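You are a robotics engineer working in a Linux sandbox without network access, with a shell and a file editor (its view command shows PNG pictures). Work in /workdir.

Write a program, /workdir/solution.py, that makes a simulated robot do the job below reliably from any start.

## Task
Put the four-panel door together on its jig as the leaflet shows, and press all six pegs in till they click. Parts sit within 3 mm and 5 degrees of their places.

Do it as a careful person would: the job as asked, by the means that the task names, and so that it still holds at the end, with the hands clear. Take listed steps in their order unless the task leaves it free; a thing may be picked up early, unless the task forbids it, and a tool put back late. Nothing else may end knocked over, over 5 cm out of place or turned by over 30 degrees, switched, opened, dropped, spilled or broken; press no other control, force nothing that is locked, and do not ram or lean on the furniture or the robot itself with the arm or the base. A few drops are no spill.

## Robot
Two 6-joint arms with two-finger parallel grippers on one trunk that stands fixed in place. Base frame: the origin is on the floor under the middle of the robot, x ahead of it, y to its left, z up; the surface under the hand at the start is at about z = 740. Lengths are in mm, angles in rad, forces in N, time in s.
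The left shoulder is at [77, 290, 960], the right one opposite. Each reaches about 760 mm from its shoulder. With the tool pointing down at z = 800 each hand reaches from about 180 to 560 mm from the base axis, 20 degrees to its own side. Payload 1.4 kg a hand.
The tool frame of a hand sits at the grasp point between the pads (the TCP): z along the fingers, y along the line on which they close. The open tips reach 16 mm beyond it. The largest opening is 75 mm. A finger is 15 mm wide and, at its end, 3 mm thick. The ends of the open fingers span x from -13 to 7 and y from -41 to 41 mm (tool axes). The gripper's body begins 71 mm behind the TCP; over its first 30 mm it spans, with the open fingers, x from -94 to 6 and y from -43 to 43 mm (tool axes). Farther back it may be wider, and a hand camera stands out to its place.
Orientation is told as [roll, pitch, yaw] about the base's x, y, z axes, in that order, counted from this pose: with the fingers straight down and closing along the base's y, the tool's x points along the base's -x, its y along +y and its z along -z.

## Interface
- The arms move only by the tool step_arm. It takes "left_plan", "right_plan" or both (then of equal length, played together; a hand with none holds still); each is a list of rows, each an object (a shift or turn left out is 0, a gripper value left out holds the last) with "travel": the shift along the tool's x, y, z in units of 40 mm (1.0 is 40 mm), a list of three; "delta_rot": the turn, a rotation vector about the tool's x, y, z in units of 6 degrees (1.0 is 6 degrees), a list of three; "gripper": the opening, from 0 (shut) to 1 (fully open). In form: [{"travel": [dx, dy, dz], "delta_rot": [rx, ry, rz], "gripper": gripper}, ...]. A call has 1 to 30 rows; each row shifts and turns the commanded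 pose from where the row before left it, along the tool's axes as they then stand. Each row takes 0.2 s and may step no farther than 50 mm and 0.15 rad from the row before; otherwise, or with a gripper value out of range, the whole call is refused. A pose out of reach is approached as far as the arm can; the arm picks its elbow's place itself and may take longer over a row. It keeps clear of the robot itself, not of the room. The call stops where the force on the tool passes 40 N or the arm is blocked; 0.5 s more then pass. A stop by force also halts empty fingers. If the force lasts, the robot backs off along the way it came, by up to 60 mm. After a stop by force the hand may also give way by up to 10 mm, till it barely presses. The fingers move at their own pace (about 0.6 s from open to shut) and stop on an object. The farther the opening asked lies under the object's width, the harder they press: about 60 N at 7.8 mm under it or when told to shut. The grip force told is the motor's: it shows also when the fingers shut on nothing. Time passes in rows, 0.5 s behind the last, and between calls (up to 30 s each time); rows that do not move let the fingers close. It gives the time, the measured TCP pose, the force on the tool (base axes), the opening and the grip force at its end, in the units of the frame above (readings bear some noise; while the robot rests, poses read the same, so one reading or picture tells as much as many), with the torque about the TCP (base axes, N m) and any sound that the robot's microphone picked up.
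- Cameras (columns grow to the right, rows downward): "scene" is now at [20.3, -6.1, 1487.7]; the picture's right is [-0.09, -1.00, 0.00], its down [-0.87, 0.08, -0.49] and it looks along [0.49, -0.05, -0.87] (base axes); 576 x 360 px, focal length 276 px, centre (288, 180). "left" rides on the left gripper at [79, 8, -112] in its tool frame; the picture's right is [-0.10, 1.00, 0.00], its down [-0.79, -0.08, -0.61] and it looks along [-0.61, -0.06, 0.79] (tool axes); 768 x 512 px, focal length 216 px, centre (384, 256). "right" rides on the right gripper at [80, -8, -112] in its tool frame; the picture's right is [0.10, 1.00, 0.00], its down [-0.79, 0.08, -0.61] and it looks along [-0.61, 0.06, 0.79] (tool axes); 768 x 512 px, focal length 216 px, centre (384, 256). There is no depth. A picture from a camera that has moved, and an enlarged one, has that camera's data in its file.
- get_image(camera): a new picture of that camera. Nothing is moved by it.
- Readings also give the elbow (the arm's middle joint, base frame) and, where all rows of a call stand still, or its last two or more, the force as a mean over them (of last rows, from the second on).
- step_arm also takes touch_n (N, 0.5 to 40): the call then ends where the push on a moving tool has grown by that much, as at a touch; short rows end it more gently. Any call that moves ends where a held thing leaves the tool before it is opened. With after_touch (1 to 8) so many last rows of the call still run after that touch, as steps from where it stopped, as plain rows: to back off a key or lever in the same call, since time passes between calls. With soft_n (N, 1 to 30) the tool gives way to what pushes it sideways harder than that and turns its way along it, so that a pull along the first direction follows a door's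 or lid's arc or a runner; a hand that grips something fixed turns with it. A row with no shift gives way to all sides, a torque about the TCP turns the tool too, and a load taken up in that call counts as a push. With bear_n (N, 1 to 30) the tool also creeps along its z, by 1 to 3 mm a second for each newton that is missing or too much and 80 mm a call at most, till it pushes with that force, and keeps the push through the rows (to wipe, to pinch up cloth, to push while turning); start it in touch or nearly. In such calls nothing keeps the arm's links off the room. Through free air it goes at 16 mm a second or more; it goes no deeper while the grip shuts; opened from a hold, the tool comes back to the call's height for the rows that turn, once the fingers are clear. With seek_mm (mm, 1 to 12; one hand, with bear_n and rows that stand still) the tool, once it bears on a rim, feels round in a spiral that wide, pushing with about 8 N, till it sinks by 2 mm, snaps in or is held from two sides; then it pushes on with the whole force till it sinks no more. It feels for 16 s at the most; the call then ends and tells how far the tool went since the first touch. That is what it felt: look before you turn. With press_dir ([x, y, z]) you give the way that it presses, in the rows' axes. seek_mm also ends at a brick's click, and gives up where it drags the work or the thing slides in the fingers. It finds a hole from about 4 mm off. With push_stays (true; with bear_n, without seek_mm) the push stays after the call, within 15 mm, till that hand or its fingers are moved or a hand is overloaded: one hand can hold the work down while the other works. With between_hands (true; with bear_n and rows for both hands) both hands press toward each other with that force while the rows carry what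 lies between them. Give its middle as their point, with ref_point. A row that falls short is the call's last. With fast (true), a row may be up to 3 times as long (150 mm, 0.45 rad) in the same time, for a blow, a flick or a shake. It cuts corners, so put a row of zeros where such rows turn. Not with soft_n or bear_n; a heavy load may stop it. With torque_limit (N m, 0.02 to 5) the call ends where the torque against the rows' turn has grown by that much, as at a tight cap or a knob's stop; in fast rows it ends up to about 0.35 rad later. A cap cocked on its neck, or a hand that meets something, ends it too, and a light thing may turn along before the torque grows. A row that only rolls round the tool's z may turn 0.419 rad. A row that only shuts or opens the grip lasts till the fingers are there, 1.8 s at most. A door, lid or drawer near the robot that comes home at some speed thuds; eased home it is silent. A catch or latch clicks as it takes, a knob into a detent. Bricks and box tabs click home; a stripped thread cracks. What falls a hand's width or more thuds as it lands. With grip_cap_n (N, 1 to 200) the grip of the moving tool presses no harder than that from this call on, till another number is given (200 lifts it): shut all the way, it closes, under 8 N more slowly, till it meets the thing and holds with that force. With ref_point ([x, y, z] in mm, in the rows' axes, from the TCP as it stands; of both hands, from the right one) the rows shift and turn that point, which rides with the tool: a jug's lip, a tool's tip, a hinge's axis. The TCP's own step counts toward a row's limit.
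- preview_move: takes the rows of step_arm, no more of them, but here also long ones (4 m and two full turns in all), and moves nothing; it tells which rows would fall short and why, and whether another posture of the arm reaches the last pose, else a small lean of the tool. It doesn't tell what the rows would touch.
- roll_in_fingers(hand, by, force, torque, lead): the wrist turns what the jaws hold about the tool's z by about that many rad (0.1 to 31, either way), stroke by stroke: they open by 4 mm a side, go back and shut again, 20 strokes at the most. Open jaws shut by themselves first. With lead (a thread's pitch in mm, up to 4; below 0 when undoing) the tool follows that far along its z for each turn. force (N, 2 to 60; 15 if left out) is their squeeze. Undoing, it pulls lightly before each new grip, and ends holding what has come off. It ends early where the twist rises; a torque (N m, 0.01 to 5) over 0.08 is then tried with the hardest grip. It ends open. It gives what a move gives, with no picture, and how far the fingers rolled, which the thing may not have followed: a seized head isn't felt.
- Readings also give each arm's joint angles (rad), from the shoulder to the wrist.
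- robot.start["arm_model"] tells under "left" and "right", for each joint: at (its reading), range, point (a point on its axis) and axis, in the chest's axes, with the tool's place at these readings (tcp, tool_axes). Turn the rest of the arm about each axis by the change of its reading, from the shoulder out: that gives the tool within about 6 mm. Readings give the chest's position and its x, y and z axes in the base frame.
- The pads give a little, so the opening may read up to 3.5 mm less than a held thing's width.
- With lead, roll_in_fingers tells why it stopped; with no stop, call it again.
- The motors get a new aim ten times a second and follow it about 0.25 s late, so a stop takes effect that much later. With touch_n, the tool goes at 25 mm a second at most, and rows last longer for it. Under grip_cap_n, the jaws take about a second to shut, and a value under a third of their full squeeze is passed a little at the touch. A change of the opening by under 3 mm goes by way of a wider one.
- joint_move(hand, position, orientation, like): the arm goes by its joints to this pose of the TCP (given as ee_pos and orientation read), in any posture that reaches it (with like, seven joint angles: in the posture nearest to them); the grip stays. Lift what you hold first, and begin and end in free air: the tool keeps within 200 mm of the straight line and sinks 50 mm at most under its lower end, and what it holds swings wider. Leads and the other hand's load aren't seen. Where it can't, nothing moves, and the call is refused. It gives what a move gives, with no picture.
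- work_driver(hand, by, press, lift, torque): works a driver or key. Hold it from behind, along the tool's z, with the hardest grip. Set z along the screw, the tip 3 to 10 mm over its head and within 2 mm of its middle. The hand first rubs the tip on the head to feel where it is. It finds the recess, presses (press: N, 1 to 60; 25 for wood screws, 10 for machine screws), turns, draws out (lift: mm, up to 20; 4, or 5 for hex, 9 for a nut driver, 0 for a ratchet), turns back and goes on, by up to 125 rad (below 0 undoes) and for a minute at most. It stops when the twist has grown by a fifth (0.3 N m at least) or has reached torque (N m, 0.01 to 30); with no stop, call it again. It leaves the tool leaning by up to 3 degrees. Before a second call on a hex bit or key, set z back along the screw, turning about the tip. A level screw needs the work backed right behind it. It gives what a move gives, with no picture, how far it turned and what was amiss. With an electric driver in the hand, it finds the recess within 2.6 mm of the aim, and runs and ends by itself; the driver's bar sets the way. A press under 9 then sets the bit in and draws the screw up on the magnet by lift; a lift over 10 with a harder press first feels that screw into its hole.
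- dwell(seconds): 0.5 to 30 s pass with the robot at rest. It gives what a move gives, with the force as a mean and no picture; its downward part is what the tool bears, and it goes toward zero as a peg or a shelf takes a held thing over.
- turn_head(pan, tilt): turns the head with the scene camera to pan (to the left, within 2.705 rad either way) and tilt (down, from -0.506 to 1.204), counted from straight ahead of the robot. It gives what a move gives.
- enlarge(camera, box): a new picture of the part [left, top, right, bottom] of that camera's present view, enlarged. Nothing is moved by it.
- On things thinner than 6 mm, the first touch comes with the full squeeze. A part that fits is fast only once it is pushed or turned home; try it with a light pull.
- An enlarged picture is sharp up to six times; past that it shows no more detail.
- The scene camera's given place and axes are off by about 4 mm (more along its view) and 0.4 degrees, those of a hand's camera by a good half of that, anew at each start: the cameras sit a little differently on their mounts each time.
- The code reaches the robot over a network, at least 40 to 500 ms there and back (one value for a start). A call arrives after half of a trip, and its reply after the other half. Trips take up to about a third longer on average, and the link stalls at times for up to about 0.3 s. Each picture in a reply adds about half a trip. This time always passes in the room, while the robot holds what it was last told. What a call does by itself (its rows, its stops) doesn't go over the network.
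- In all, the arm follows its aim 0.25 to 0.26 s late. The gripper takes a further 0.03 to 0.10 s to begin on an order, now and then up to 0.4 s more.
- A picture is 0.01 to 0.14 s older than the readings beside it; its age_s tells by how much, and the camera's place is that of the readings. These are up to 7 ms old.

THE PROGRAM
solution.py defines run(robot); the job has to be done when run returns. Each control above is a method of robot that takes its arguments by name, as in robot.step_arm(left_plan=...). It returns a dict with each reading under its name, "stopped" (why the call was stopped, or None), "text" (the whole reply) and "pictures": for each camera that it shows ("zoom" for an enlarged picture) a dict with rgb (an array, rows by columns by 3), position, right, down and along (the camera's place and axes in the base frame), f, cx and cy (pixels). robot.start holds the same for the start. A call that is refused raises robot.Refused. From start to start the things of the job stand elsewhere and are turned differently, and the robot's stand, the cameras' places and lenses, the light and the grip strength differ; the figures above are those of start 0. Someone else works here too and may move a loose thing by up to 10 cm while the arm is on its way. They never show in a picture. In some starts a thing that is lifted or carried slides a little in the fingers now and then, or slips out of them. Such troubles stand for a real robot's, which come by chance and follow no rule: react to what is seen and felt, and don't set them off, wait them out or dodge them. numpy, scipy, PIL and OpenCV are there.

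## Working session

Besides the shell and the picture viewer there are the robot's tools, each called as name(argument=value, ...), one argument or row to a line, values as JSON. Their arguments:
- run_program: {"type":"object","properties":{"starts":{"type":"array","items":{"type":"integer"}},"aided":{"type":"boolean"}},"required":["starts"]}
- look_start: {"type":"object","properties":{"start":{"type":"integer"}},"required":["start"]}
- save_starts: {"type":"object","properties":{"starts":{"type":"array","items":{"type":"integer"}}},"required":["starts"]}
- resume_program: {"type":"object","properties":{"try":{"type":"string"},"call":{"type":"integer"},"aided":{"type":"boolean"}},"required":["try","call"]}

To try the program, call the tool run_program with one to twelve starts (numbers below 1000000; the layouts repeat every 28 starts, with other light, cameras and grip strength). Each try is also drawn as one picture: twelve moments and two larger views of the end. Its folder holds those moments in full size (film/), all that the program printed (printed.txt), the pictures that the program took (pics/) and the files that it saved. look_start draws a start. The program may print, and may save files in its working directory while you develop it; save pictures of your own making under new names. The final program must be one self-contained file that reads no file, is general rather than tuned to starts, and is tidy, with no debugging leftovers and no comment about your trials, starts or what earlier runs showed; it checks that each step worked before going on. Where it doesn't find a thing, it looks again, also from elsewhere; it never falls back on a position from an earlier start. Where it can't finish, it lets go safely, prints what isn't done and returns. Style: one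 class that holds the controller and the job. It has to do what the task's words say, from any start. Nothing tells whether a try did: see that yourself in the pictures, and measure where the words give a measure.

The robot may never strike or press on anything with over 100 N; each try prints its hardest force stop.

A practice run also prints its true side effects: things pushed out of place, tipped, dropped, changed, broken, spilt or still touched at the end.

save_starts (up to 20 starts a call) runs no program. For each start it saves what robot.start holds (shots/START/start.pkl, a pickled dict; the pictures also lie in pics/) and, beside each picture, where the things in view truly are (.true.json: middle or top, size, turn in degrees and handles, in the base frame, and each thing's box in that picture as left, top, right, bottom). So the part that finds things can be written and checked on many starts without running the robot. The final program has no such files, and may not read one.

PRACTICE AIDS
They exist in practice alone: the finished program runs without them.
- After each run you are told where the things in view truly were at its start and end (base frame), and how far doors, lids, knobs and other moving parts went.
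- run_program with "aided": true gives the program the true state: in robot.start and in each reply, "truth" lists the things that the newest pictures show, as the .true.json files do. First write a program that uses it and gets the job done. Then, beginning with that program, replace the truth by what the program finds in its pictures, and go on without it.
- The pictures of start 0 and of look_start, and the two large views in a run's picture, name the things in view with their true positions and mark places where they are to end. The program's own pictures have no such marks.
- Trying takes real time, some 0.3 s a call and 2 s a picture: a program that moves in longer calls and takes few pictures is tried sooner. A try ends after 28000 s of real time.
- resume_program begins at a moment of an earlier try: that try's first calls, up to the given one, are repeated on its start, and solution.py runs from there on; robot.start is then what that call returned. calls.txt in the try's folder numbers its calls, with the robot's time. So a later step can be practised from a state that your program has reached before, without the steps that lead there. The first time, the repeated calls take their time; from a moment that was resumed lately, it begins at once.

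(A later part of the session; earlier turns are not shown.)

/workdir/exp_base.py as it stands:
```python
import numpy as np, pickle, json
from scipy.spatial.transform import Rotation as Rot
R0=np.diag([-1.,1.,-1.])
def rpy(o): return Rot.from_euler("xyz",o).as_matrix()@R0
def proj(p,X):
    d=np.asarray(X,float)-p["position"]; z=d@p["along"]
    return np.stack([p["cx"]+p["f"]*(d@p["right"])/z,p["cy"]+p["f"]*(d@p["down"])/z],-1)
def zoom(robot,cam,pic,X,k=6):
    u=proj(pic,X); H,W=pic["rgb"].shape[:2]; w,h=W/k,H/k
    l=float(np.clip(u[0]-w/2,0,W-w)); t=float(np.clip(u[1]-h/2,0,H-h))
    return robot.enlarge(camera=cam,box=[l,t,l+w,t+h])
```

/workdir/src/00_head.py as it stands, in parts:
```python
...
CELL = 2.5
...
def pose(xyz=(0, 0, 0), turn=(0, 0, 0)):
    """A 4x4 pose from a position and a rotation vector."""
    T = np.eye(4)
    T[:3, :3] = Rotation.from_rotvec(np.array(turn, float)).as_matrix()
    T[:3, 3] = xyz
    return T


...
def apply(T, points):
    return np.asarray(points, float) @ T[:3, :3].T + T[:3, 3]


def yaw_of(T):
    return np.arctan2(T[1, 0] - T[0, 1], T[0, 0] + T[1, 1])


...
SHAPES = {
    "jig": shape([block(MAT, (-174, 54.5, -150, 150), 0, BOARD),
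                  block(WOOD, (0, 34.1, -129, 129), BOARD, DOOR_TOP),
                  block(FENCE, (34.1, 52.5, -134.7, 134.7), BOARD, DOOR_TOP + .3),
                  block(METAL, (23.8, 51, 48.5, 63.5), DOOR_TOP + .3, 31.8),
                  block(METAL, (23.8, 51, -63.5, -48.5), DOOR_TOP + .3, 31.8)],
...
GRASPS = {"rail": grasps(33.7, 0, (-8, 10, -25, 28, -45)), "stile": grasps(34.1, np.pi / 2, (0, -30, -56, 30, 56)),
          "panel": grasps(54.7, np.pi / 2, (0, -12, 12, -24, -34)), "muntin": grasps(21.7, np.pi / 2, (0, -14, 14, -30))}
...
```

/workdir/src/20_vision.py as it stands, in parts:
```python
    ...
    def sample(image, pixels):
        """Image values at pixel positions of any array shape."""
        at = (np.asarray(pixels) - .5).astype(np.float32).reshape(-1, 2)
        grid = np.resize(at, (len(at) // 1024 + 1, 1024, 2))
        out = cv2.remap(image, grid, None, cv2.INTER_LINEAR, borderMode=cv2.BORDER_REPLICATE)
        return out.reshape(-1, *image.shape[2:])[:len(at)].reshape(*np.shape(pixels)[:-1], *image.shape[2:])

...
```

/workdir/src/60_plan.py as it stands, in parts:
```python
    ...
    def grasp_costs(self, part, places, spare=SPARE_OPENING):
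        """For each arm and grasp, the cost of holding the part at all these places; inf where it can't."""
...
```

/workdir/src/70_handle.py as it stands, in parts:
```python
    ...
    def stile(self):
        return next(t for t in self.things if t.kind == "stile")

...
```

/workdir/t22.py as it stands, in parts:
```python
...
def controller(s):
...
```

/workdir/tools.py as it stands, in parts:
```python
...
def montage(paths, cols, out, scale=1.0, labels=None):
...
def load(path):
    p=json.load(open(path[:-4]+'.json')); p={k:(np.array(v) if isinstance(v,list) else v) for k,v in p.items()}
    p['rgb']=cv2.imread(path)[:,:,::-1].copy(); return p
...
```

```bash
cd /workdir; for s in 56 57 59 63 75 61 65 83; do echo "== $s"; grep -E "SETBACK|STOPPED|SOUND|stroke" runs/032_start$s/log.txt | grep -v snap | cut -c1-150 | head -24; done
```

```text
== 56
[202] stroke 6.5 [672.6  14.3 670.3 -55.7] 0.675 -1 0.29721455285239695
[211] stroked 0.7 [-2.4 24.9] -21.529426232334444
[211] stroke 6.2 [678.4 -11.4 685.1 -81.1] 0.675 -1 0.7046064129336257
[220] stroked 0.7 [-7.5 25.1] -20.15666043744561
[220] stroke 6.0 [688.4 -32.4 696.9 -64.3] 0.675 -1 0.6661520039178572
[228] stroked 1 [0.  5.8] -3.6808931376772085
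[228] stroke 6.0 [690.  -51.3 697.1 -70. ] 0.675 -1 0.905
[229] SETBACK the right arm was held up
[240] stroke 6.2 [686.9 -55.7 694.  -74.4] 0.675 -1 0.905
[241] SETBACK the right arm was held up
[252] stroke 6.2 [686.9 -55.7 694.  -74.4] 0.675 -1 0.905
[260] stroked 1 [-6.1  7.3] -5.742233469418618
[260] stroke 6.2 [687.1 -56.  694.1 -74.7] 0.675 -1 0.905
[268] stroked 1 [-2.1  4.4] -4.700254821956085
[268] stroke 6.5 [690.8 -59.9 698.1 -78.5] 0.675 -1 0.905
[276] stroked 1 [-3.8  6.3] -5.861367586635246
[276] stroke 6.7 [715.1 -51.4 715.1 -71.4] 0.7500000000000002 -1 0.40734826851256906
[284] stroked 1 [ 2.7 -1.2] 0.35385664988409166
[284] stroke 6.8 [ 759.2 -136.3  756.4 -116.5] 0.9750000000000001 1 0.845
[292] stroked 1 [ 2.2 -5.4] -3.2234292271011467
[292] stroke 7.0 [ 708.8 -106.4  705.5  -86.6] 0.675 1 0.8720987946725518
[300] stroked 1 [ 1.2 -7.1] 7.793764303884763
[300] stroke 6.9 [ 759.3 -132.2  756.  -112.5] 0.9750000000000001 1 0.845
[308] stroked 1 [ 2.4 -4.2] -1.5650334104883714
== 57
[186] STOPPED stopped in row 10 (right hand): the held thing left the tool; the commanded pose is now the measured one
[186] SETBACK the right arm was held up
[252] stroke 5.2 [675.1  -3.9 662.9 -72.8] 0.675 -1 0.6814652023089297
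[256] SETBACK the muntin isn't where it was
[267] stroke 5.2 [668.2  -3.7 696.9 -67.6] 0.675 -1 0.7957015099268625
[271] SETBACK the muntin isn't where it was
[282] stroke 5.2 [668.2  -3.6 696.9 -67.5] 0.675 -1 0.7957015099268625
[286] SETBACK the muntin isn't where it was
[297] stroke 5.2 [668.   -3.7 696.8 -67.5] 0.675 -1 0.7957015099268625
[301] SETBACK the muntin isn't where it was
[312] stroke 5.2 [676.4  -3.9 663.8 -72.8] 0.675 -1 0.6045756930437741
[316] SETBACK the muntin isn't where it was
[327] stroke 5.2 [676.5  -4.2 664.  -73. ] 0.675 -1 0.602646131056115
[331] SETBACK the muntin isn't where it was
[342] stroke 5.2 [676.4  -4.  663.8 -72.8] 0.675 -1 0.603952814210285
[346] SETBACK the muntin isn't where it was
== 59
[76] SETBACK the rail's tenon doesn't go in
[97] SETBACK the rail isn't where it was
[153] SETBACK the rail's tenon doesn't go in
[230] stroke 1.5 [230.1 108.  259.4  67.5] -0.07499999999999996 -1 0.9450000000000001
[240] stroked 1 [-2.5  1. ] -2.2332374287545798
[337] stroke 5.4 [680.9 -13.9 666.3 -82.4] 0.675 -1 0.6236678387665097
[342] SETBACK the right arm was held up
[353] stroke 5.5 [685.5 -12.7 704.3 -59.1] 0.675 -1 0.30827876051452824
[354] SETBACK the right arm was held up
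[365] stroke 5.5 [685.5 -12.7 704.3 -59.1] 0.675 -1 0.30827876051452824
[386] stroke 3.4 [ 707.4  -67.8  660.6 -119.8] 0.7500000000000002 -1 0.6764226488861331
[407] stroke 2.4 [ 653.7  -99.8  653.2 -169.8] 0.4500000000000001 -1 0.95
[415] stroked 1 [-9.5  0.6] -0.9262586972079054
[423] SETBACK the fingers missed the muntin
[437] SETBACK the right arm was held up
[458] SETBACK the right arm was held up
[459] SETBACK the right arm was held up
[460] SETBACK the right arm was held up
== 63
[183] stroke 9.6 [660.4  -7.7 684.1 -30.6] 0.675 -1 0.5126410796632814
[191] stroked 1 [-4.4  8. ] 0.004803126914539122
[191] stroke 10.3 [739.4 -41.9 722.1 -31.8] 0.9750000000000001 1 0.5806782755377535
[199] stroked 1 [0.4 4.8] 0.884068986951475
[199] stroke 10.6 [667.8  30.8 684.7  20.1] 0.7500000000000002 -1 0.33040763258492833
[207] stroked 1 [-2.8  4.5] 1.6090741876927082
[207] stroke 10.8 [737.  -35.  717.  -34.7] 0.9750000000000001 1 0.3091931415128084
[215] stroked 1 [ 4.7 -0.8] 4.580502896428637
[215] stroke 10.7 [671.8 -24.4 687.9 -36.3] 0.675 -1 0.7949135554853956
[223] stroked 1 [-0.9  2.9] -1.4480699259088812
[223] stroke 11.0 [745.  -38.1 727.7 -28. ] 0.9750000000000001 1 0.4148646072063449
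[231] stroked 1 [-1.3  4. ] -0.04317052453554473
[231] stroke 11.5 [737.4 -26.9 717.4 -27.3] 0.9750000000000001 1 0.3091931415128084
[239] stroked 1 [1.4 2.1] 1.7067065267186974
[239] stroke 11.8 [667.1 -15.6 683.1 -27.6] 0.675 -1 0.7957015099268483
[247] stroked 1 [-2.7  3.7] -4.201081841503489
[247] stroke 11.7 [735.7 -25.4 715.7 -25.7] 0.9750000000000001 1 0.3091931415128084
[255] stroked 1 [1.5 1.7] 0.894469121732298
[255] stroke 11.9 [664.9 -12.7 680.6 -25. ] 0.675 -1 0.7957015099268483
[263] stroked 1 [-1.3  3.5] -1.4327107702984063
[263] stroke 12.3 [736.4 -22.  716.4 -22.8] 0.9750000000000001 1 0.3091931415128084
[271] stroked 1 [2.2 3.2] 2.2808702076557013
[271] stroke 13.5 [729.7 -24.5 713.4 -12.9] 0.9000000000000001 1 0.28559642570203947
[279] stroked 1 [-0.4  3.6] 1.0342905114180594
== 75
[96] stroke 1.7 [576.4 649.  520.6 606.6] 0.4500000000000001 -1 0.95
[104] stroked 1 [ 1.1 -1.5] 6.64701198468824
[208] stroke 9.0 [675.1 159.1 689.4 129.4] 0.6000000000000001 -1 0.5582188617237347
[217] stroked 1 [3.1 3.6] -6.684860183048041
[217] stroke 8.0 [694.  144.2 691.7  74.3] 0.675 -1 0.7957015099268625
[225] stroked 1 [ 7.8 14.8] -13.261725719409668
[225] stroke 8.7 [700.7 106.4 698.3  86.6] 0.675 -1 0.905
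[233] stroked 1 [2.4 3.5] -3.6435784409996317
[233] stroke 9.2 [702.7 100.7 701.8  80.7] 0.675 -1 0.905
[241] stroked 1 [0.8 3.3] -3.928686489665953
[241] stroke 10.6 [703.1  95.1 703.5  75.1] 0.675 -1 0.7728239780959985
[249] stroked 1 [-0.1  4.4] -3.067633288634862
[249] stroke 12.1 [702.9  90.  704.9  70.1] 0.7500000000000002 -1 0.6764226488861473
[257] stroked 1 [2.4 2.8] 0.6305438460559305
[257] stroke 15.4 [707.2  42.7 709.7  62.5] 0.7500000000000002 1 0.6764226488861473
[265] stroked 1 [-0.5 -5.9] 5.882607021495654
[265] stroke 24.8 [711.9  82.9 716.9  63.6] 0.7500000000000002 -1 0.23185358933168004
[275] stroked 1.3 [1.2 4.7] -2.460087147733675
[275] SETBACK the muntin can't be pushed within reach
[286] stroke 25.2 [710.4  44.8 722.3  60.9] 0.7500000000000002 1 0.1997401083637957
[294] stroked 1 [-2.7 -5.8] 2.804994040628798
[294] stroke 22.8 [751.8  33.8 744.7  52.5] 1.05 1 0.4039690178524341
[302] stroked 1 [ 1.  -1.1] 3.1251317526097875
[302] stroke 23.2 [747.9  44.4 741.9  63.5] 0.9750000000000001 1 0.32492282794967875
== 61
[120] STOPPED stopped in row 8 (right hand): the held thing left the tool; the commanded pose is now the measured one
[120] SETBACK the right arm was held up
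[146] STOPPED stopped in row 14 (right hand): the held thing left the tool; the commanded pose is now the measured one
[146] SETBACK the right arm was held up
[195] SETBACK the door can't be made out
[248] STOPPED stopped in row 10 (left hand): the held thing left the tool; the commanded pose is now the measured one
[248] SETBACK the left arm was held up
[339] stroke 9.0 [ 745.3 -160.1  735.3 -142.9] 0.8250000000000002 1 0.875
[348] stroked 1 [ 0.7 -1.5] 3.7127050484527753
[348] stroke 10.0 [ 729.9 -149.9  720.1 -132.5] 0.7500000000000002 1 0.8899999999999999
[353] SETBACK the right arm was held up
[364] stroke 9.1 [ 757.4 -152.2  747.5 -134.8] 0.9000000000000001 1 0.86
[372] stroked 1 [ 3.  -7.5] 2.0686379627666365
[372] stroke 9.6 [ 730.4 -147.2  720.5 -129.8] 0.7500000000000002 1 0.8899999999999999
[380] stroked 1 [ 1.2 -6. ] 5.442224636592913
[380] stroke 9.5 [ 757.1 -151.2  747.6 -133.6] 0.9000000000000001 1 0.86
[388] stroked 1 [ 1.3 -7.5] 2.7708103638567563
[388] stroke 9.7 [ 728.8 -145.4  719.  -128. ] 0.7500000000000002 1 0.8899999999999999
[396] stroked 1 [ 0.9 -6.7] 6.533867479488155
[396] stroke 9.8 [ 729.6 -145.4  719.8 -128. ] 0.7500000000000002 1 0.8899999999999999
[404] stroked 1 [ 1.6 -7. ] 6.4231909977265005
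[404] stroke 9.9 [ 730.1 -145.6  720.3 -128.2] 0.7500000000000002 1 0.8899999999999999
[412] stroked 1 [ 1. -5.] 3.5725468156043876
[412] stroke 9.0 [ 784.1 -129.1  764.3 -126.3] 1.05 1 0.2043555300900614
== 65
[201] stroke 5.2 [679.4  -1.8 690.6 -70.9] 0.675 -1 0.37442868894681164
[211] stroked 0.7 [15.6  8.1] 9.565225136065258
[211] stroke 3.4 [ 689.2  -62.   682.7 -131.7] 0.675 -1 0.7957015099268625
[232] stroke 4.1 [ 741.1 -130.4  671.4 -137.3] 0.8250000000000002 1 0.8611907346833831
[253] stroke 5.3 [ 622.1 -173.6  638.1 -144.7] 0.3000000000000001 1 0.41679292658588607
[261] stroked 1 [-5.1 -5.4] -6.361160683065343
[261] stroke 4.4 [649.7 -61.4 691.9 -88.2] 0.6000000000000001 -1 0.37744810287290514
[269] stroked 1 [-6.1 -1.1] 2.302952317504428
== 83
[145] SETBACK the rail's tenon doesn't go in
[263] stroke 6.2 [ 743.3 -276.5  738.3 -257.1] 0.9000000000000001 1 0.7794791316986084
[272] stroked 1 [ 0.4 -5.9] 5.0886040097031
[272] stroke 6.3 [ 742.9 -271.9  738.2 -252.5] 0.7500000000000002 1 0.8899999999999999
[280] stroked 1 [-0.7 -9.1] 5.374785206632122
[280] stroke 6.3 [ 743.  -271.2  738.3 -251.8] 0.7500000000000002 1 0.8899999999999999
[288] stroked 1 [ 0.1 -6.6] 4.731531037554349
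[288] stroke 6.5 [ 743.4 -267.7  739.  -248.2] 0.7500000000000002 1 0.8899999999999999
[296] stroked 1 [-0.6 -8.5] 5.4662009883754195
[296] stroke 6.5 [ 743.8 -266.5  739.4 -247. ] 0.7500000000000002 1 0.8899999999999999
[304] stroked 1 [-1. -9.] 5.533226368540822
[304] stroke 6.5 [ 748.8 -268.2  744.5 -248.7] 0.8250000000000002 1 0.8724991083145142
[312] stroked 1 [ 0.5 -5.3] 3.673678552780628
[312] stroke 6.6 [ 780.2 -154.8  772.5 -173.2] 1.05 -1 0.4039690178524341
[320] stroked 1 [4.8 3.3] -4.765243675473254
[320] stroke 6.5 [ 744.  -271.2  741.3 -251.4] 0.7500000000000002 1 0.8899999999999999
[328] stroked 1 [-0.1 -4.3] 2.7765688437260563
[328] stroke 6.8 [ 787.9 -159.8  778.4 -177.5] 1.05 -1 0.37710060992855077
[337] stroked 1 [3.7 3.2] -3.0014650665564053
[337] stroke 6.6 [ 741.3 -272.2  739.9 -252.3] 0.7500000000000002 1 0.8899999999999999
[346] stroked 1 [-1.8  0.6] 2.0178508748259225
[346] stroke 6.5 [ 761.3 -257.5  748.4 -227. ] 0.8250000000000002 1 0.875
[354] stroked 1 [ 3.  -1.4] 3.985962859470818
[354] stroke 5.4 [ 780.7 -232.7  730.  -184.3] 0.9750000000000001 1 0.5175387081977247
```

```bash
cd /workdir; cat t22.py; cat build.py; cat tools.py | head -50; python3 -c "
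import pickle
s=pickle.load(open('shots/0/start.pkl','rb'))
print(s['arm_model']['right']['range'])"
```

```text
import sys; sys.path.insert(0,'.')
import vt
from tools import *
import types,time,glob
src=open('src/00_head.py').read()+"\n\n"+"".join(open(f).read() for f in sorted(glob.glob('src/[1-8]*.py')))
exec(src)
np.set_printoptions(precision=1,suppress=True,linewidth=200)
def controller(s):
    c=DoorAssembly(SimpleNamespace(start=pickle.load(open(f'shots/{s%28}/start.pkl','rb')))); c.trace=lambda *a:None
    f=glob.glob(f'runs/030_start{s%28+28}/survey.pkl')
    c.things=[thing(t.kind,t.pose) for t in vt.world(s)]; c.jig=c.things[0]
    if f:
        if not os.path.exists(f'tmp/clutter{s}.npy'):
            pics,gains,true=pickle.load(open(f[0],'rb')); d=DoorAssembly.__new__(DoorAssembly); d.arms={}; d.things=[]; it=iter(pics); d.picture=lambda *a,**k: vt.prep(next(it),gains['scene']); d.trace=c.trace; d.survey()
            sh=(c.jig.pose-d.jig.pose)[:2,3]/CELL; np.save(f'tmp/clutter{s}.npy',np.roll(d.clutter,np.rint(sh).astype(int),(0,1)))
        c.clutter=np.load(f'tmp/clutter{s}.npy')
    else:
        k=controller(5); c.clutter=np.roll(k.clutter,np.rint((c.jig.pose-k.jig.pose)[:2,3]/CELL).astype(int),(0,1)); c.clutter[:80]=30
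    return c
if __name__=='__main__':
  rng=np.random.default_rng(0)
  for s in map(int,sys.argv[1:]):
    c=controller(s)
    for kind in('rail','panel','muntin','stile'):
        while c.loose(kind):
            p=min(c.loose(kind),key=lambda t:(c.grasp_costs(t,[t.pose],20).min(),min(np.linalg.norm(t.pose[:2,3]-a.base[:2]) for a in c.arms.values())))
            if not np.isfinite(c.grasp_costs(p,[p.pose],20).min()):
                arm=min(c.arms.values(),key=lambda a:np.linalg.norm(p.pose[:2,3]-a.base[:2])); t0=time.time(); ch=c.push_chart(arm,p); t1=time.time()-t0
                tr=[]; c.trace=lambda *a:tr.append(a[1]); path=[(*p.pose[:2,3].round().tolist(),round(np.degrees(yaw_of(p.pose))))]
                try:
                    for k in range(14):
                        _,T=c.best_stroke(arm,p,ch); d=twist(p.pose,T); m=np.linalg.norm(d[:2])+30*abs(d[5])
                        p.pose=moved(T,np.r_[rng.normal(size=2)*m*.08,0,0,0,rng.normal()*m*.003]); path.append((*p.pose[:2,3].round().tolist(),round(np.degrees(yaw_of(p.pose)))))
                        if np.isfinite(c.grasp_costs(p,[p.pose],20).min()): break
                    else: path.append('LIMIT')
                except Setback as e: path.append('FAIL')
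                print(s,kind,'%.0fs'%t1,tr[:1],len(path)-1,path[0],path[-2:] if isinstance(path[-1],str) else path[-1],flush=True)
            c.things=[t for t in c.things if t is not p]
import sys,glob
s="".join(open(f).read()+("\n\n" if '00_' in f else "") for f in sorted(glob.glob('src/[0-8]*.py')))
tail=open('exp/dev.py').read()+open(sys.argv[1]).read() if len(sys.argv)>1 else open('src/90_run.py').read()
open('solution.py','w').write(s.rstrip('\n')+"\n\n\n"+tail)
compile(open('solution.py').read(),'solution.py','exec')
import numpy as np, cv2, json, glob, os
def montage(paths, cols, out, scale=1.0, labels=None):
    ims=[cv2.imread(p) if isinstance(p,str) else p for p in paths]
    ims=[cv2.resize(i,None,fx=scale,fy=scale,interpolation=cv2.INTER_AREA if scale<1 else cv2.INTER_CUBIC) for i in ims]
    h=max(i.shape[0] for i in ims); w=max(i.shape[1] for i in ims)
    rows=(len(ims)+cols-1)//cols
    M=np.zeros((rows*h,cols*w,3),np.uint8)
    for k,i in enumerate(ims):
        r,c=divmod(k,cols); M[r*h:r*h+i.shape[0],c*w:c*w+i.shape[1]]=i
        if labels: cv2.putText(M,str(labels[k]),(c*w+4,r*h+16),0,0.55,(0,255,255),2)
    cv2.imwrite(out,M)
def load(path):
    p=json.load(open(path[:-4]+'.json')); p={k:(np.array(v) if isinstance(v,list) else v) for k,v in p.items()}
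    p['rgb']=cv2.imread(path)[:,:,::-1].copy(); return p
def proj(p,X):
    d=np.asarray(X,float)-p["position"]; z=d@p["along"]
    return np.stack([p["cx"]+p["f"]*(d@p["right"])/z,p["cy"]+p["f"]*(d@p["down"])/z],-1)
def back(p,u,z):
    u=np.asarray(u,float)
    d=p['along']+((u[...,0:1]-p['cx'])*p['right']+(u[...,1:2]-p['cy'])*p['down'])/p['f']
    return p['position']+d*((z-p['position'][2])/d[...,2:3])
def ortho(p,z,x0,x1,y0,y1,s=4,grid=10,gain=1.5):
    ys=np.arange(y1,y0,-1/s); xs=np.arange(x1,x0,-1/s)
    X,Y=np.meshgrid(xs,ys,indexing='ij'); u=proj(p,np.stack([X,Y,np.full_like(X,z)],-1)).astype(np.float32)-0.5
    im=cv2.remap(p['rgb'][:,:,::-1].copy(),u[...,0],u[...,1],cv2.INTER_CUBIC)
    im=np.clip(im*gain,0,255).astype(np.uint8)
    for x in range(int(np.ceil(x0/grid))*grid,int(x1),grid):
        r=int(round((x1-x)*s)); cv2.putText(im,str(x),(0,r),0,.35,(0,255,255),1)
        for y in range(int(np.ceil(y0/grid))*grid,int(y1),grid):
            c=int(round((y1-y)*s)); cv2.circle(im,(c,r),1,(255,255,0),-1)
    for y in range(int(np.ceil(y0/grid))*grid,int(y1),grid*2):
        c=int(round((y1-y)*s)); cv2.putText(im,str(y),(c-8,10),0,.35,(0,255,255),1)
    return im
import pickle
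from exp_base import rpy
def camT(p):
    T=np.eye(4); T[:3,:3]=np.stack([p['right'],p['down'],p['along']],1); T[:3,3]=p['position']; return T
def mount(start,h):
    d=pickle.load(open(f'shots/{start}/start.pkl','rb')); T=np.eye(4); T[:3,:3]=rpy(d[h+'_orientation']); T[:3,3]=d[h+'_ee_pos']
    return np.linalg.inv(T)@camT(d['pictures'][h])
[[-2.58309, 3.01942], [-1.53589, 2.05949], [0.0, 0.0], [0.03491, 3.05433], [-1.53589, 1.53589], [0.03491, 3.10669], [-2.05949, 2.05949]]
```

```bash
cd /workdir; cat > t26.py <<'E'
from t22 import *
import matplotlib
E
python3 -c "import matplotlib" 2>&1; cat > t26.py <<'E'
from t22 import *
def drawmap(c,marks=(),sc=.42,extra=()):
    W,H=int(1400*sc),int(700*sc); im=np.full((H,W,3),235,np.uint8)
    P=lambda p:(int((700-p[1])*sc*16),int((880-p[0])*sc*16))
    yy,xx=np.meshgrid(700-np.arange(W)/sc,880-np.arange(H)/sc)
    g=c.sample(c.clutter,np.stack([(yy+820)/CELL+.5,(xx-100)/CELL+.5],-1)); im[g<0]=(190,190,190)
    for a in c.arms.values():
        for R in(600,700): cv2.circle(im,P(a.base),int(R*sc*16),(200,170,170),1,cv2.LINE_AA,4)
    for t in c.things:
        cs=SHAPES[t.kind].corners.reshape(-1,8,3)
        for b in cs:
            pts=np.array([P(p) for p in apply(t.pose,b[:4])])
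            col=(0,0,255) if any(t is m for m in marks) else (0,120,0) if t.kind=='stile' else (60,60,60)
            cv2.polylines(im,[pts],True,col,1,cv2.LINE_AA,4)
    for pts,col in extra: cv2.polylines(im,[np.array([P(p) for p in pts])],True,col,1,cv2.LINE_AA,4)
    return im
if __name__=='__main__':
  ims=[];lab=[]
  for s in range(28):
    c=controller(s); far=[]
    for p in c.things:
        if p.kind in GRASPS:
            full=np.isfinite(c.grasp_costs(p,[p.pose]).min())
            if not full:
                keep=c.things; order=['rail','panel','muntin','stile']
                c.things=[t for t in keep if t.kind not in GRASPS or t is p or order.index(t.kind)>order.index(p.kind)]
                ok=np.isfinite(c.grasp_costs(p,[p.pose]).min()); c.things=keep
                if not ok: far.append(p)
    st=c.stile()
    print(s,'jig',c.jig.pose[:2,3],[(p.kind,*p.pose[:2,3].round().tolist(),round(np.degrees(yaw_of(p.pose)))%180) for p in far],'stile',st.pose[:2,3],round(np.degrees(yaw_of(st.pose)))%180)
    if far: ims.append(drawmap(c,far)); lab.append(s)
  montage(ims,3,'tmp/far.png',1,lab)
E
python3 t26.py
```

```text
Traceback (most recent call last):
  File "<string>", line 1, in <module>
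    import matplotlib
ModuleNotFoundError: No module named 'matplotlib'
0 jig [557.   0.] [('muntin', 692.0, -32.0, 32)] stile [511. 199.] 90
1 jig [557. -50.] [('muntin', 671.0, -64.0, 170), ('panel', 656.0, -540.0, 118)] stile [511. 149.] 90
2 jig [557.   0.] [('rail', 600.0, 466.0, 125)] stile [542. 184.] 89
3 jig [557.   0.] [('muntin', 703.0, -68.0, 23)] stile [404. 205.] 93
4 jig [557.   0.] [('panel', 642.0, -237.0, 176), ('panel', 664.0, -490.0, 0)] stile [511. 211.] 89
5 jig [557.   0.] [('panel', 738.0, -99.0, 176)] stile [511. 199.] 90
6 jig [557.   0.] [] stile [432. 208.] 90
7 jig [557.   0.] [('muntin', 680.0, -11.0, 170), ('panel', 586.0, -437.0, 154)] stile [494. 192.] 93
8 jig [557. 100.] [] stile [482. 302.] 90
9 jig [557.   0.] [('muntin', 669.0, -36.0, 134)] stile [479. 193.] 89
10 jig [557.  50.] [('rail', 563.0, 532.0, 104)] stile [455. 255.] 95
11 jig [607.  50.] [('rail', 697.0, 386.0, 90), ('panel', 750.0, -45.0, 148), ('panel', 662.0, -333.0, 20)] stile [540. 242.] 93
12 jig [557.   0.] [] stile [496. 210.] 90
13 jig [607. -50.] [('panel', 584.0, -365.0, 175), ('panel', 721.0, -553.0, 104)] stile [535. 146.] 84
14 jig [607.   0.] [('panel', 734.0, -41.0, 10)] stile [555. 192.] 87
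15 jig [557.   0.] [('muntin', 651.0, -297.0, 177)] stile [550. 200.] 86
16 jig [557.   0.] [('muntin', 678.0, -104.0, 105)] stile [523. 202.] 86
17 jig [557.   0.] [('muntin', 727.0, -73.0, 12)] stile [511. 199.] 90
18 jig [ 557. -100.] [('muntin', 697.0, -249.0, 92)] stile [520.  92.] 93
19 jig [557. 100.] [('rail', 575.0, 608.0, 127), ('muntin', 718.0, 133.0, 81)] stile [488. 297.] 95
20 jig [557.  50.] [('rail', 579.0, 470.0, 104)] stile [523. 253.] 90
21 jig [ 557. -100.] [('muntin', 593.0, -383.0, 178)] stile [511.  99.] 90
22 jig [557.   0.] [] stile [476. 204.] 96
23 jig [557.   0.] [('muntin', 667.0, 44.0, 32), ('panel', 644.0, -448.0, 175)] stile [496. 224.] 108
24 jig [557.   0.] [] stile [505. 199.] 89
25 jig [557.   0.] [('muntin', 637.0, -291.0, 164)] stile [485. 183.] 90
26 jig [557.   0.] [] stile [534. 194.] 93
27 jig [ 557. -100.] [('muntin', 757.0, -223.0, 159), ('panel', 558.0, -628.0, 137)] stile [383. 265.] 70
```

View /workdir/tmp/far.png

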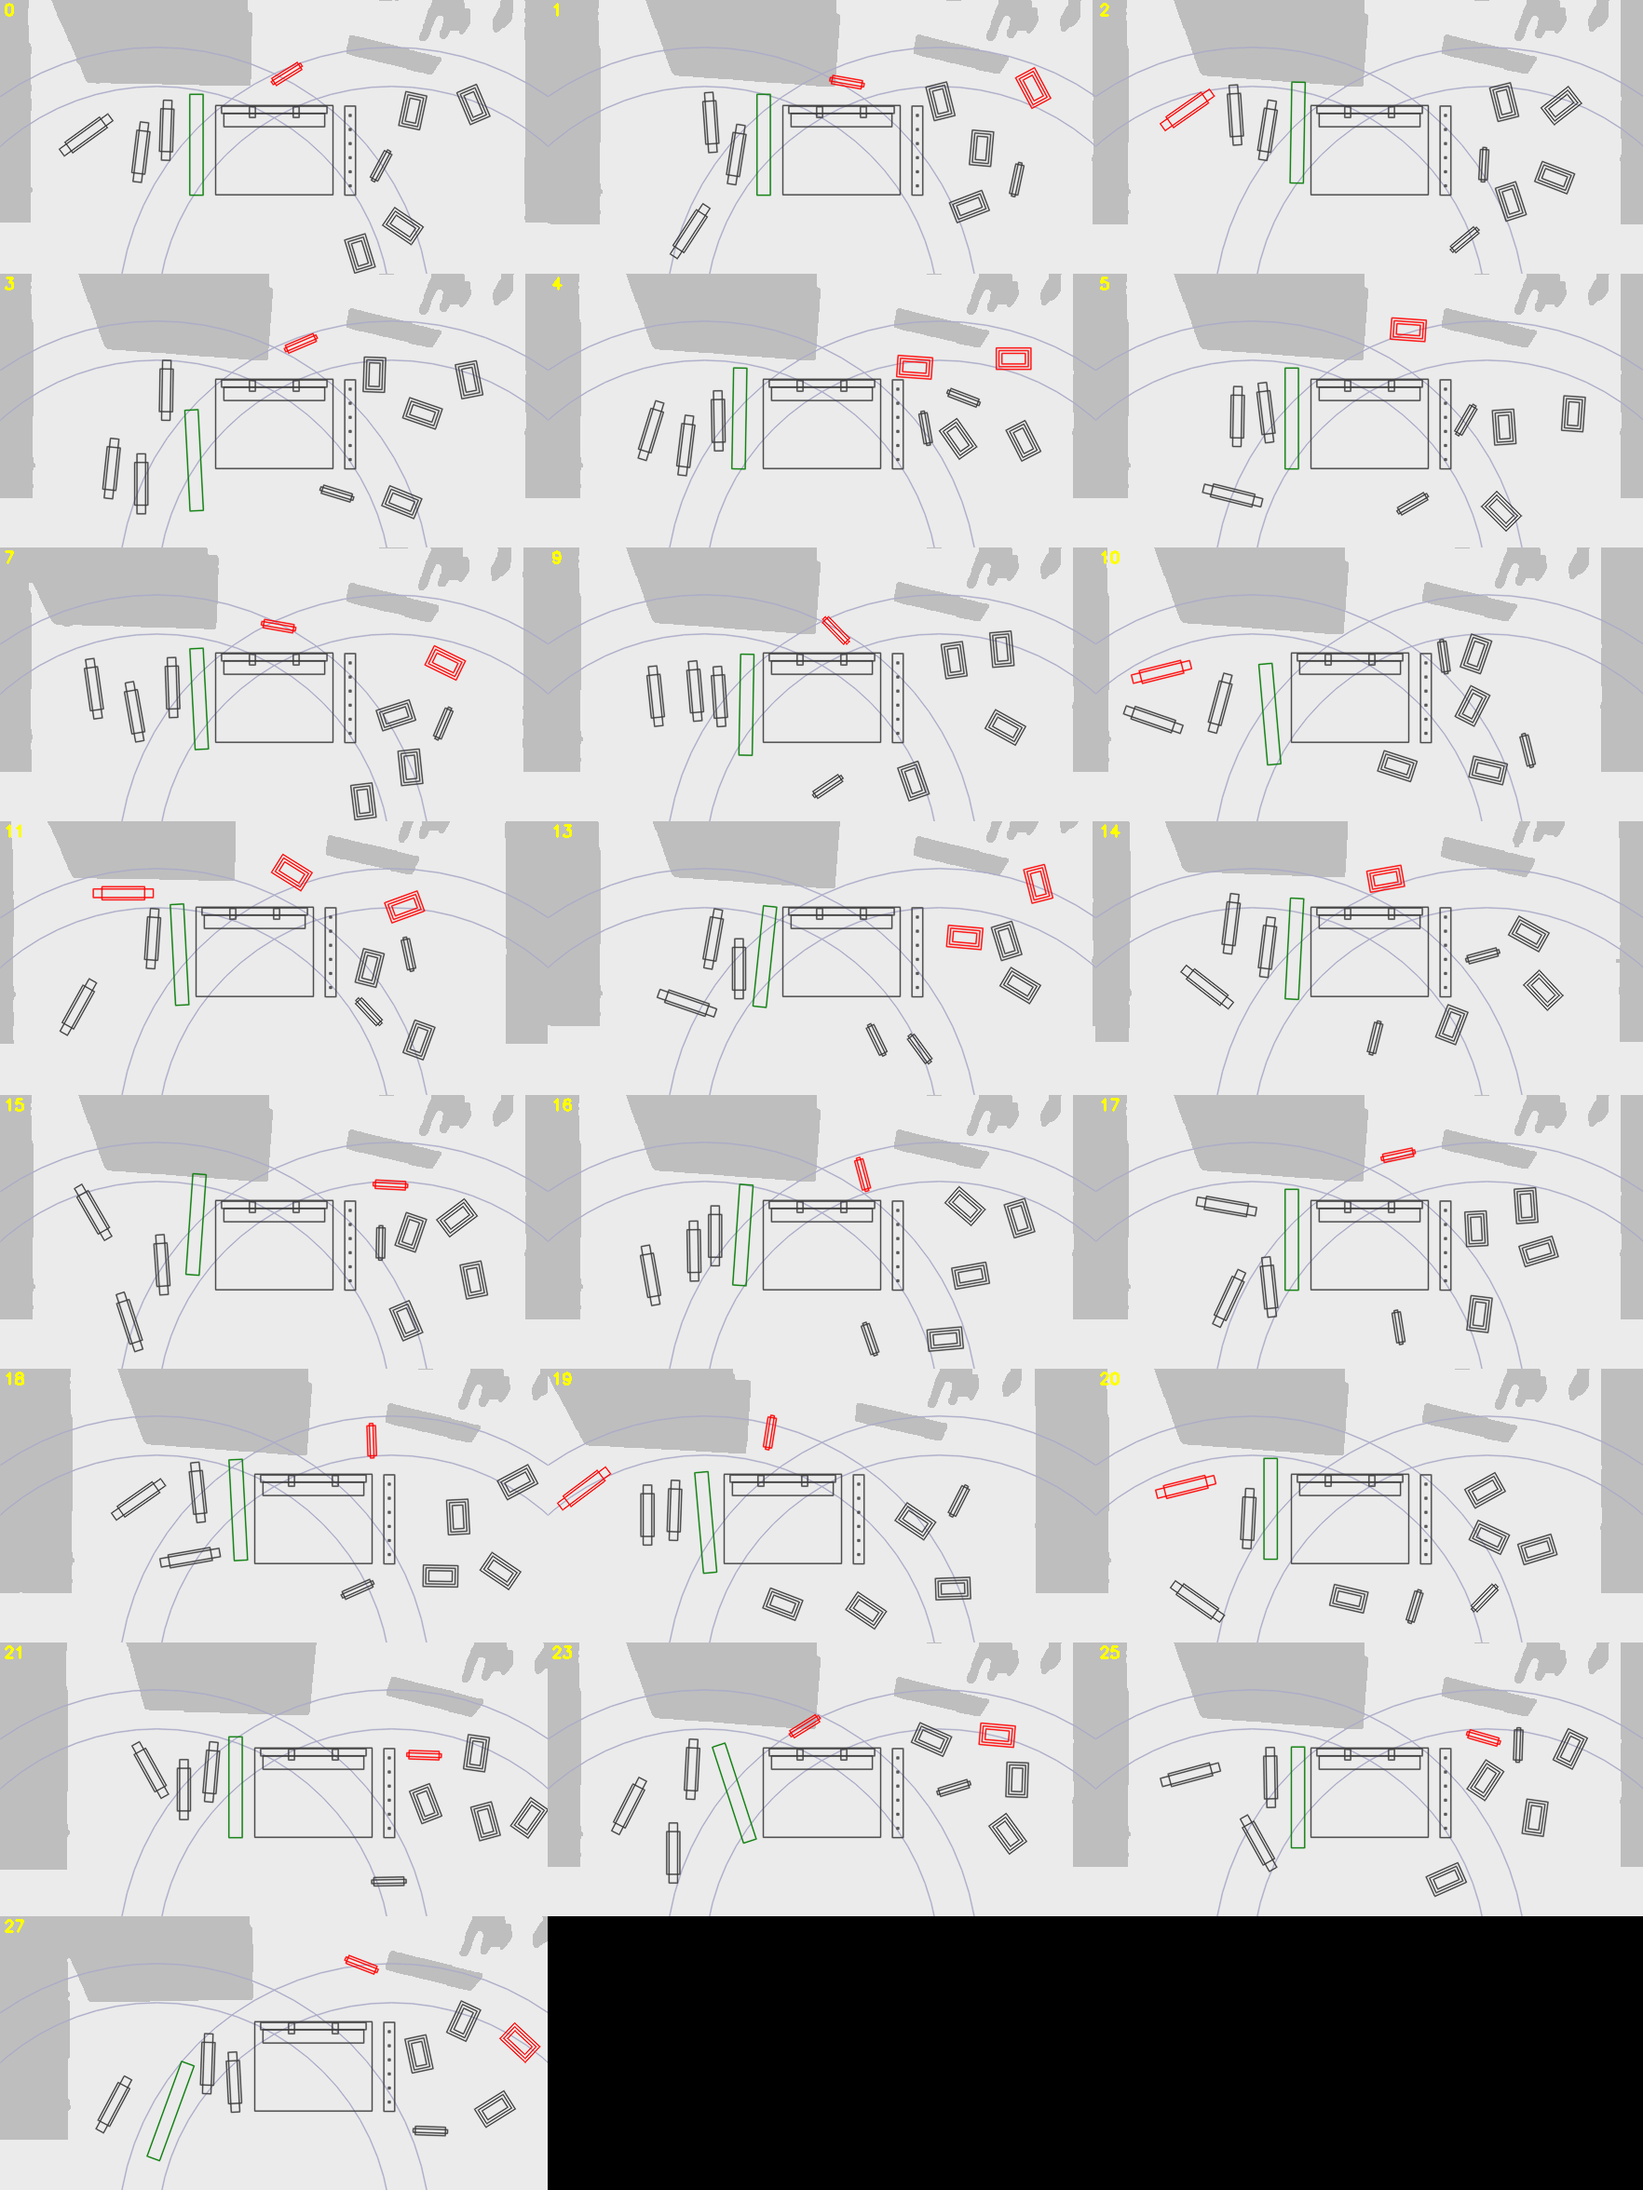

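```bash
cd /workdir; python3 -c "
from tools import *
ims=[cv2.imread(f'shots/{s}/pics/000_scene.png')[20:260,100:480] for s in (23,14,11,19)]
montage(ims,2,'tmp/m.png',2.2,[23,14,11,19])
import json
for t in json.load(open('shots/14/pics/000_scene.true.json'))['things']: print(t['name'],t['centre'],t.get('size'),t.get('yaw'))
" | grep -v peg
```

```text
end rail [559.0, 261.0, 749.0] [34.0, 154.0, 18.0] -97.0
lock rail [457.0, 415.0, 749.0] [34.0, 154.0, 18.0] -38.0
end rail [619.0, 354.0, 749.0] [34.0, 154.0, 18.0] -97.0
short muntin [327.0, -14.0, 749.0] [89.0, 22.0, 18.0] 166.0
raised panel [361.0, -210.0, 749.0] [89.0, 55.0, 18.0] 159.0
raised panel [734.0, -41.0, 749.0] [89.0, 55.0, 18.0] -80.0
short muntin [537.0, -289.0, 749.0] [89.0, 22.0, 18.0] -75.0
raised panel [593.0, -407.0, 749.0] [89.0, 55.0, 18.0] 61.0
raised panel [449.0, -444.0, 749.0] [89.0, 55.0, 18.0] -137.0
loose door stile [555.0, 192.0, 749.0] [258.0, 34.0, 18.0] 177.0
```

View /workdir/tmp/m.png

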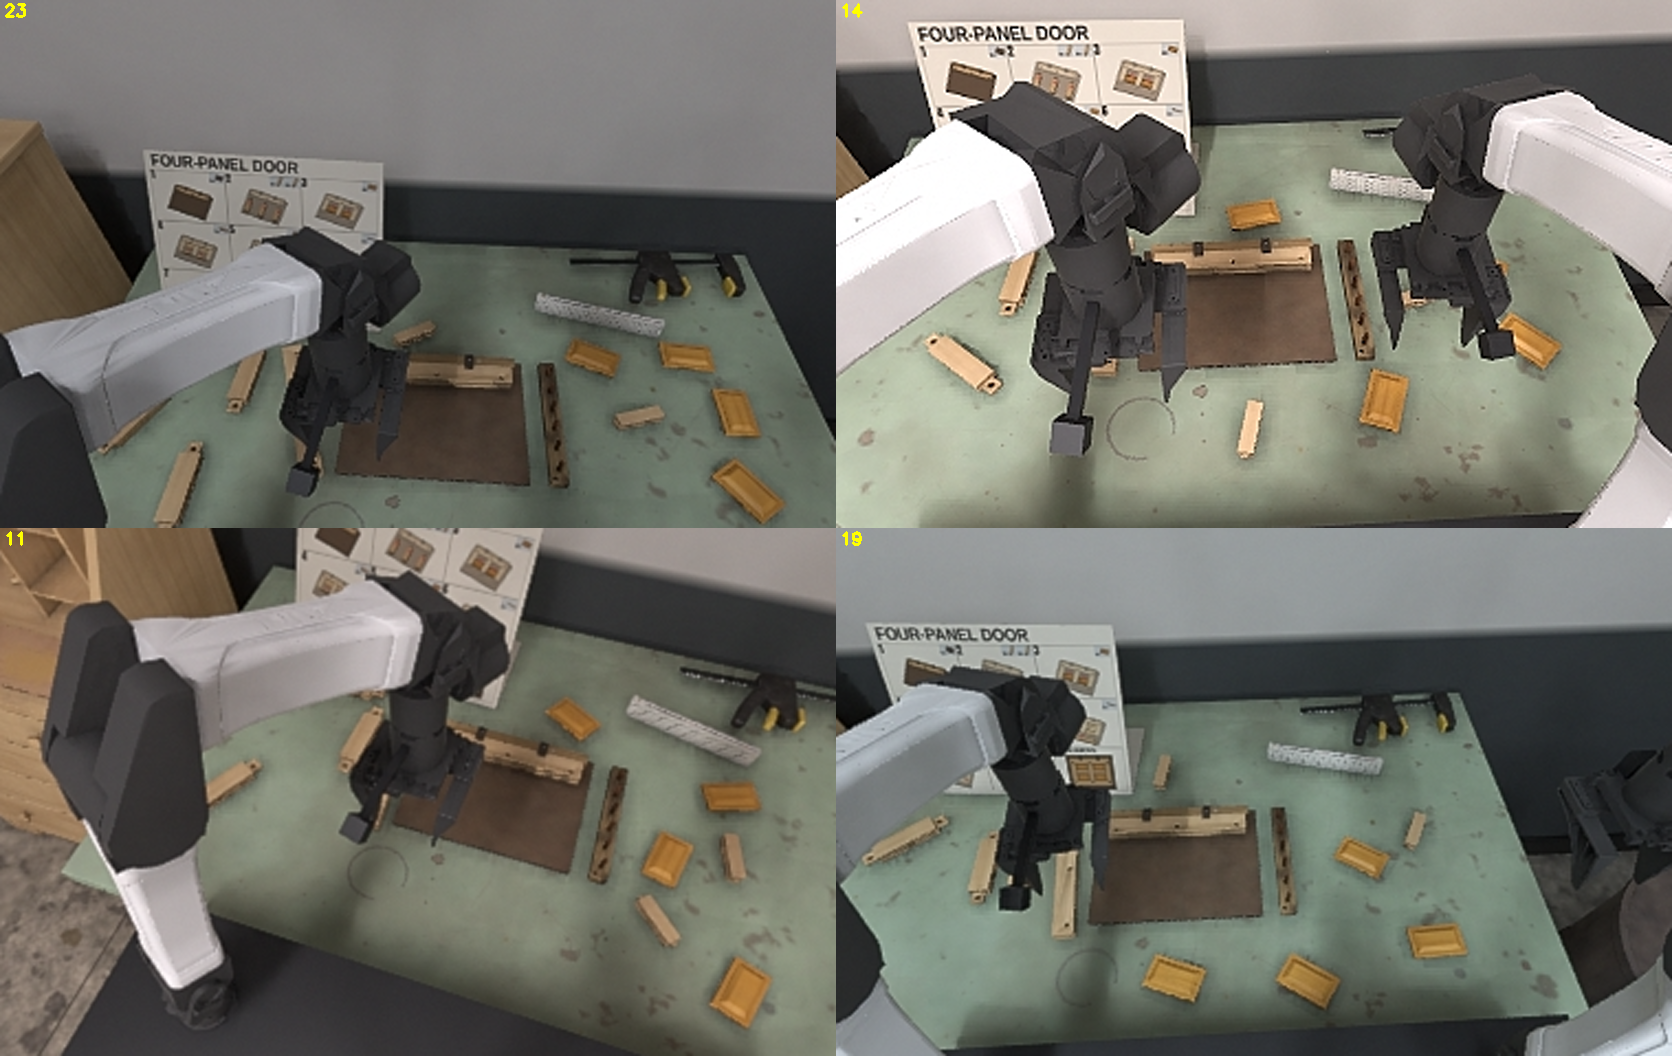

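```bash
cd /workdir; cat t25.py; awk -F'[][]' '$2>=372 && $2<=388' runs/032_start61/log.txt | cut -c1-170; python3 t25.py runs/032_start61 372 388
```

```text
import sys
from vt import *
np.set_printoptions(precision=1,suppress=True,linewidth=200)
d,a,b=sys.argv[1],int(sys.argv[2]),int(sys.argv[3])
for r in np.loadtxt(d+'/joints.txt'):
    if a<=r[0]<=b:
        arm=mkarm('right' if r[1]>0 else 'left'); C=V.forward(arm,r[3:9]); R=V.forward(arm,r[9:15])
        print(int(r[0]),'cmd',C[:3,3],'read',R[:3,3],'dq',(r[3:9]-r[9:15])*1e3,'F',r[15:18])
[372] look right ok [1.1 0.4 0.8] [ 0.2 -0.1  0. ] ra:16/30 pa:104/106
[372] stroked 1 [ 3.  -7.5] 2.0686379627666365
[372] stroke 9.6 [ 730.4 -147.2  720.5 -129.8] 0.7500000000000002 1 0.8899999999999999
[374] look right ok [-1.2  0.3 -0.7] [-0.1  0.2 -0. ] ji:20/40 ra:23/24 pe:43/49 pa:106/106
[376] look right ok [-0.3 -0.7  0.6] [ 0. -0.  0.] ji:17/48 ra:20/33 pe:31/49 pa:104/106
[380] look right ok [ 1.4 -0.6 -0.4] [-0.   0.1 -0.1] ji:33/57 ra:29/40 pe:37/49 pa:106/106
[380] stroked 1 [ 1.2 -6. ] 5.442224636592913
[380] stroke 9.5 [ 757.1 -151.2  747.6 -133.6] 0.9000000000000001 1 0.86
[382] look right ok [ 0.2 -0.1  1.3] [ 0.1 -0.1 -0. ] ra:12/25 pa:94/94
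[384] look right ok [-0.3 -0.  -0.7] [-0.1  0.1 -0. ] ra:12/24 pa:95/95
[388] look right ok [-0.7  0.2 -0.1] [ 0.1 -0.   0.1] ji:9/25 ra:19/31 pa:104/106
[388] stroked 1 [ 1.3 -7.5] 2.7708103638567563
[388] stroke 9.7 [ 728.8 -145.4  719.  -128. ] 0.7500000000000002 1 0.8899999999999999
373 cmd [ 714.5 -150.2  816.7] read [ 712.1 -150.7  804.3] dq [  0.6 -21.9   5.4  -1.9   1.2   2. ] F [1.6 0.5 0. ]
375 cmd [ 716.9 -150.6  791.1] read [ 714.6 -155.7  782. ] dq [  3.8 -15.9  15.4 -24.9 -13.4  15.6] F [-2.3 -0.1  0.4]
377 cmd [ 716.5 -141.9  762.3] read [ 716.4 -148.6  760.7] dq [10.   2.7 -9.3  3.9  1.  11.2] F [-0.5 -0.7  0.3]
378 cmd [ 704.5 -122.6  762.4] read [ 711.2 -142.6  753.7] dq [ 27.6 -23.8  14.1  13.3 -15.    8.2] F [-0.8 -2.6  3. ]
379 cmd [ 707.8 -129.4  815.2] read [ 702.8 -137.1  785.4] dq [  5.7 -44.9   0.1  -0.9 -18.8  -0.9] F [-1.2  0.1 -1.3]
381 cmd [ 740.  -152.2  817.6] read [ 738.4 -155.2  813.2] dq [  0.7   0.6  -7.1  -4.7 -13.7  14. ] F [-1.1 -0.3  0.6]
383 cmd [ 742.4 -142.9  792.1] read [ 738.6 -150.   781.6] dq [ 10.2  -7.5  -6.6 -13.5   3.6  10.4] F [-3.2 -1.   1.3]
385 cmd [ 745.  -150.8  766.1] read [ 739.6 -153.6  755.4] dq [ -0.3   0.5 -22.5  -6.9 -13.8  -2.4] F [-3.3 -0.4  1.7]
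386 cmd [ 729.7 -122.8  761.6] read [ 735.5 -139.6  751.8] dq [ 21.5 -29.2  18.1  17.7 -16.3   8.4] F [ 1.  -1.3  0.5]
387 cmd [ 731.8 -141.5  806. ] read [ 727.1 -145.2  777. ] dq [  1.3 -47.5   5.    7.3 -13.    5. ] F [ 2.   0.  -0.7]
```

```bash
cd /workdir; python3 -c "
from tools import *
montage(['runs/032_start61/v0376_0.jpg','runs/032_start61/v0380_0.jpg','runs/032_start57/v0254_0.jpg','runs/032_start57/v0256_0.jpg'],2,'tmp/m.png',1)
"; awk -F'[][]' '$2>=250 && $2<=257' runs/032_start57/log.txt | cut -c1-170
```

```text
[252] look right ok [ 0.  -0.1 -0.3] [ 0.1  0.  -0. ] ji:370/385 ra:102/109 ra:54/58 mu:50/52 mu:88/93
[252] pushed mu(-54.6 -53.9 8.0 | 0.0 0.0 -0.4) ra(-56.3 -113.0 8.0 | 0.0 0.0 0.6) ra(-56.8 4.0 8.0 | 0.0 0.0 -2.4) ra(-56.9 114.2 8.0 | 0.0 0.0 -2.0)
[252] checkpoint 08 t=522
[252] cpu 79 wall 866
[252] ===== muntin
[252] stroke 5.2 [675.1  -3.9 662.9 -72.8] 0.675 -1 0.6814652023089297
[254] look right ok [-0.6 -0.5 -0.3] [0.1 0.4 0.2] ji:167/274 ra:20/27 pa:21/21 ra:60/69 mu:33/57
[256] look right FAIL [ 0.1 -0.3 -0.1] [-0.2 -0.4  0. ] ji:85/196 pa:10/10 ra:32/32 pa:0/13 mu:34/55
[256] SETBACK the muntin isn't where it was
```

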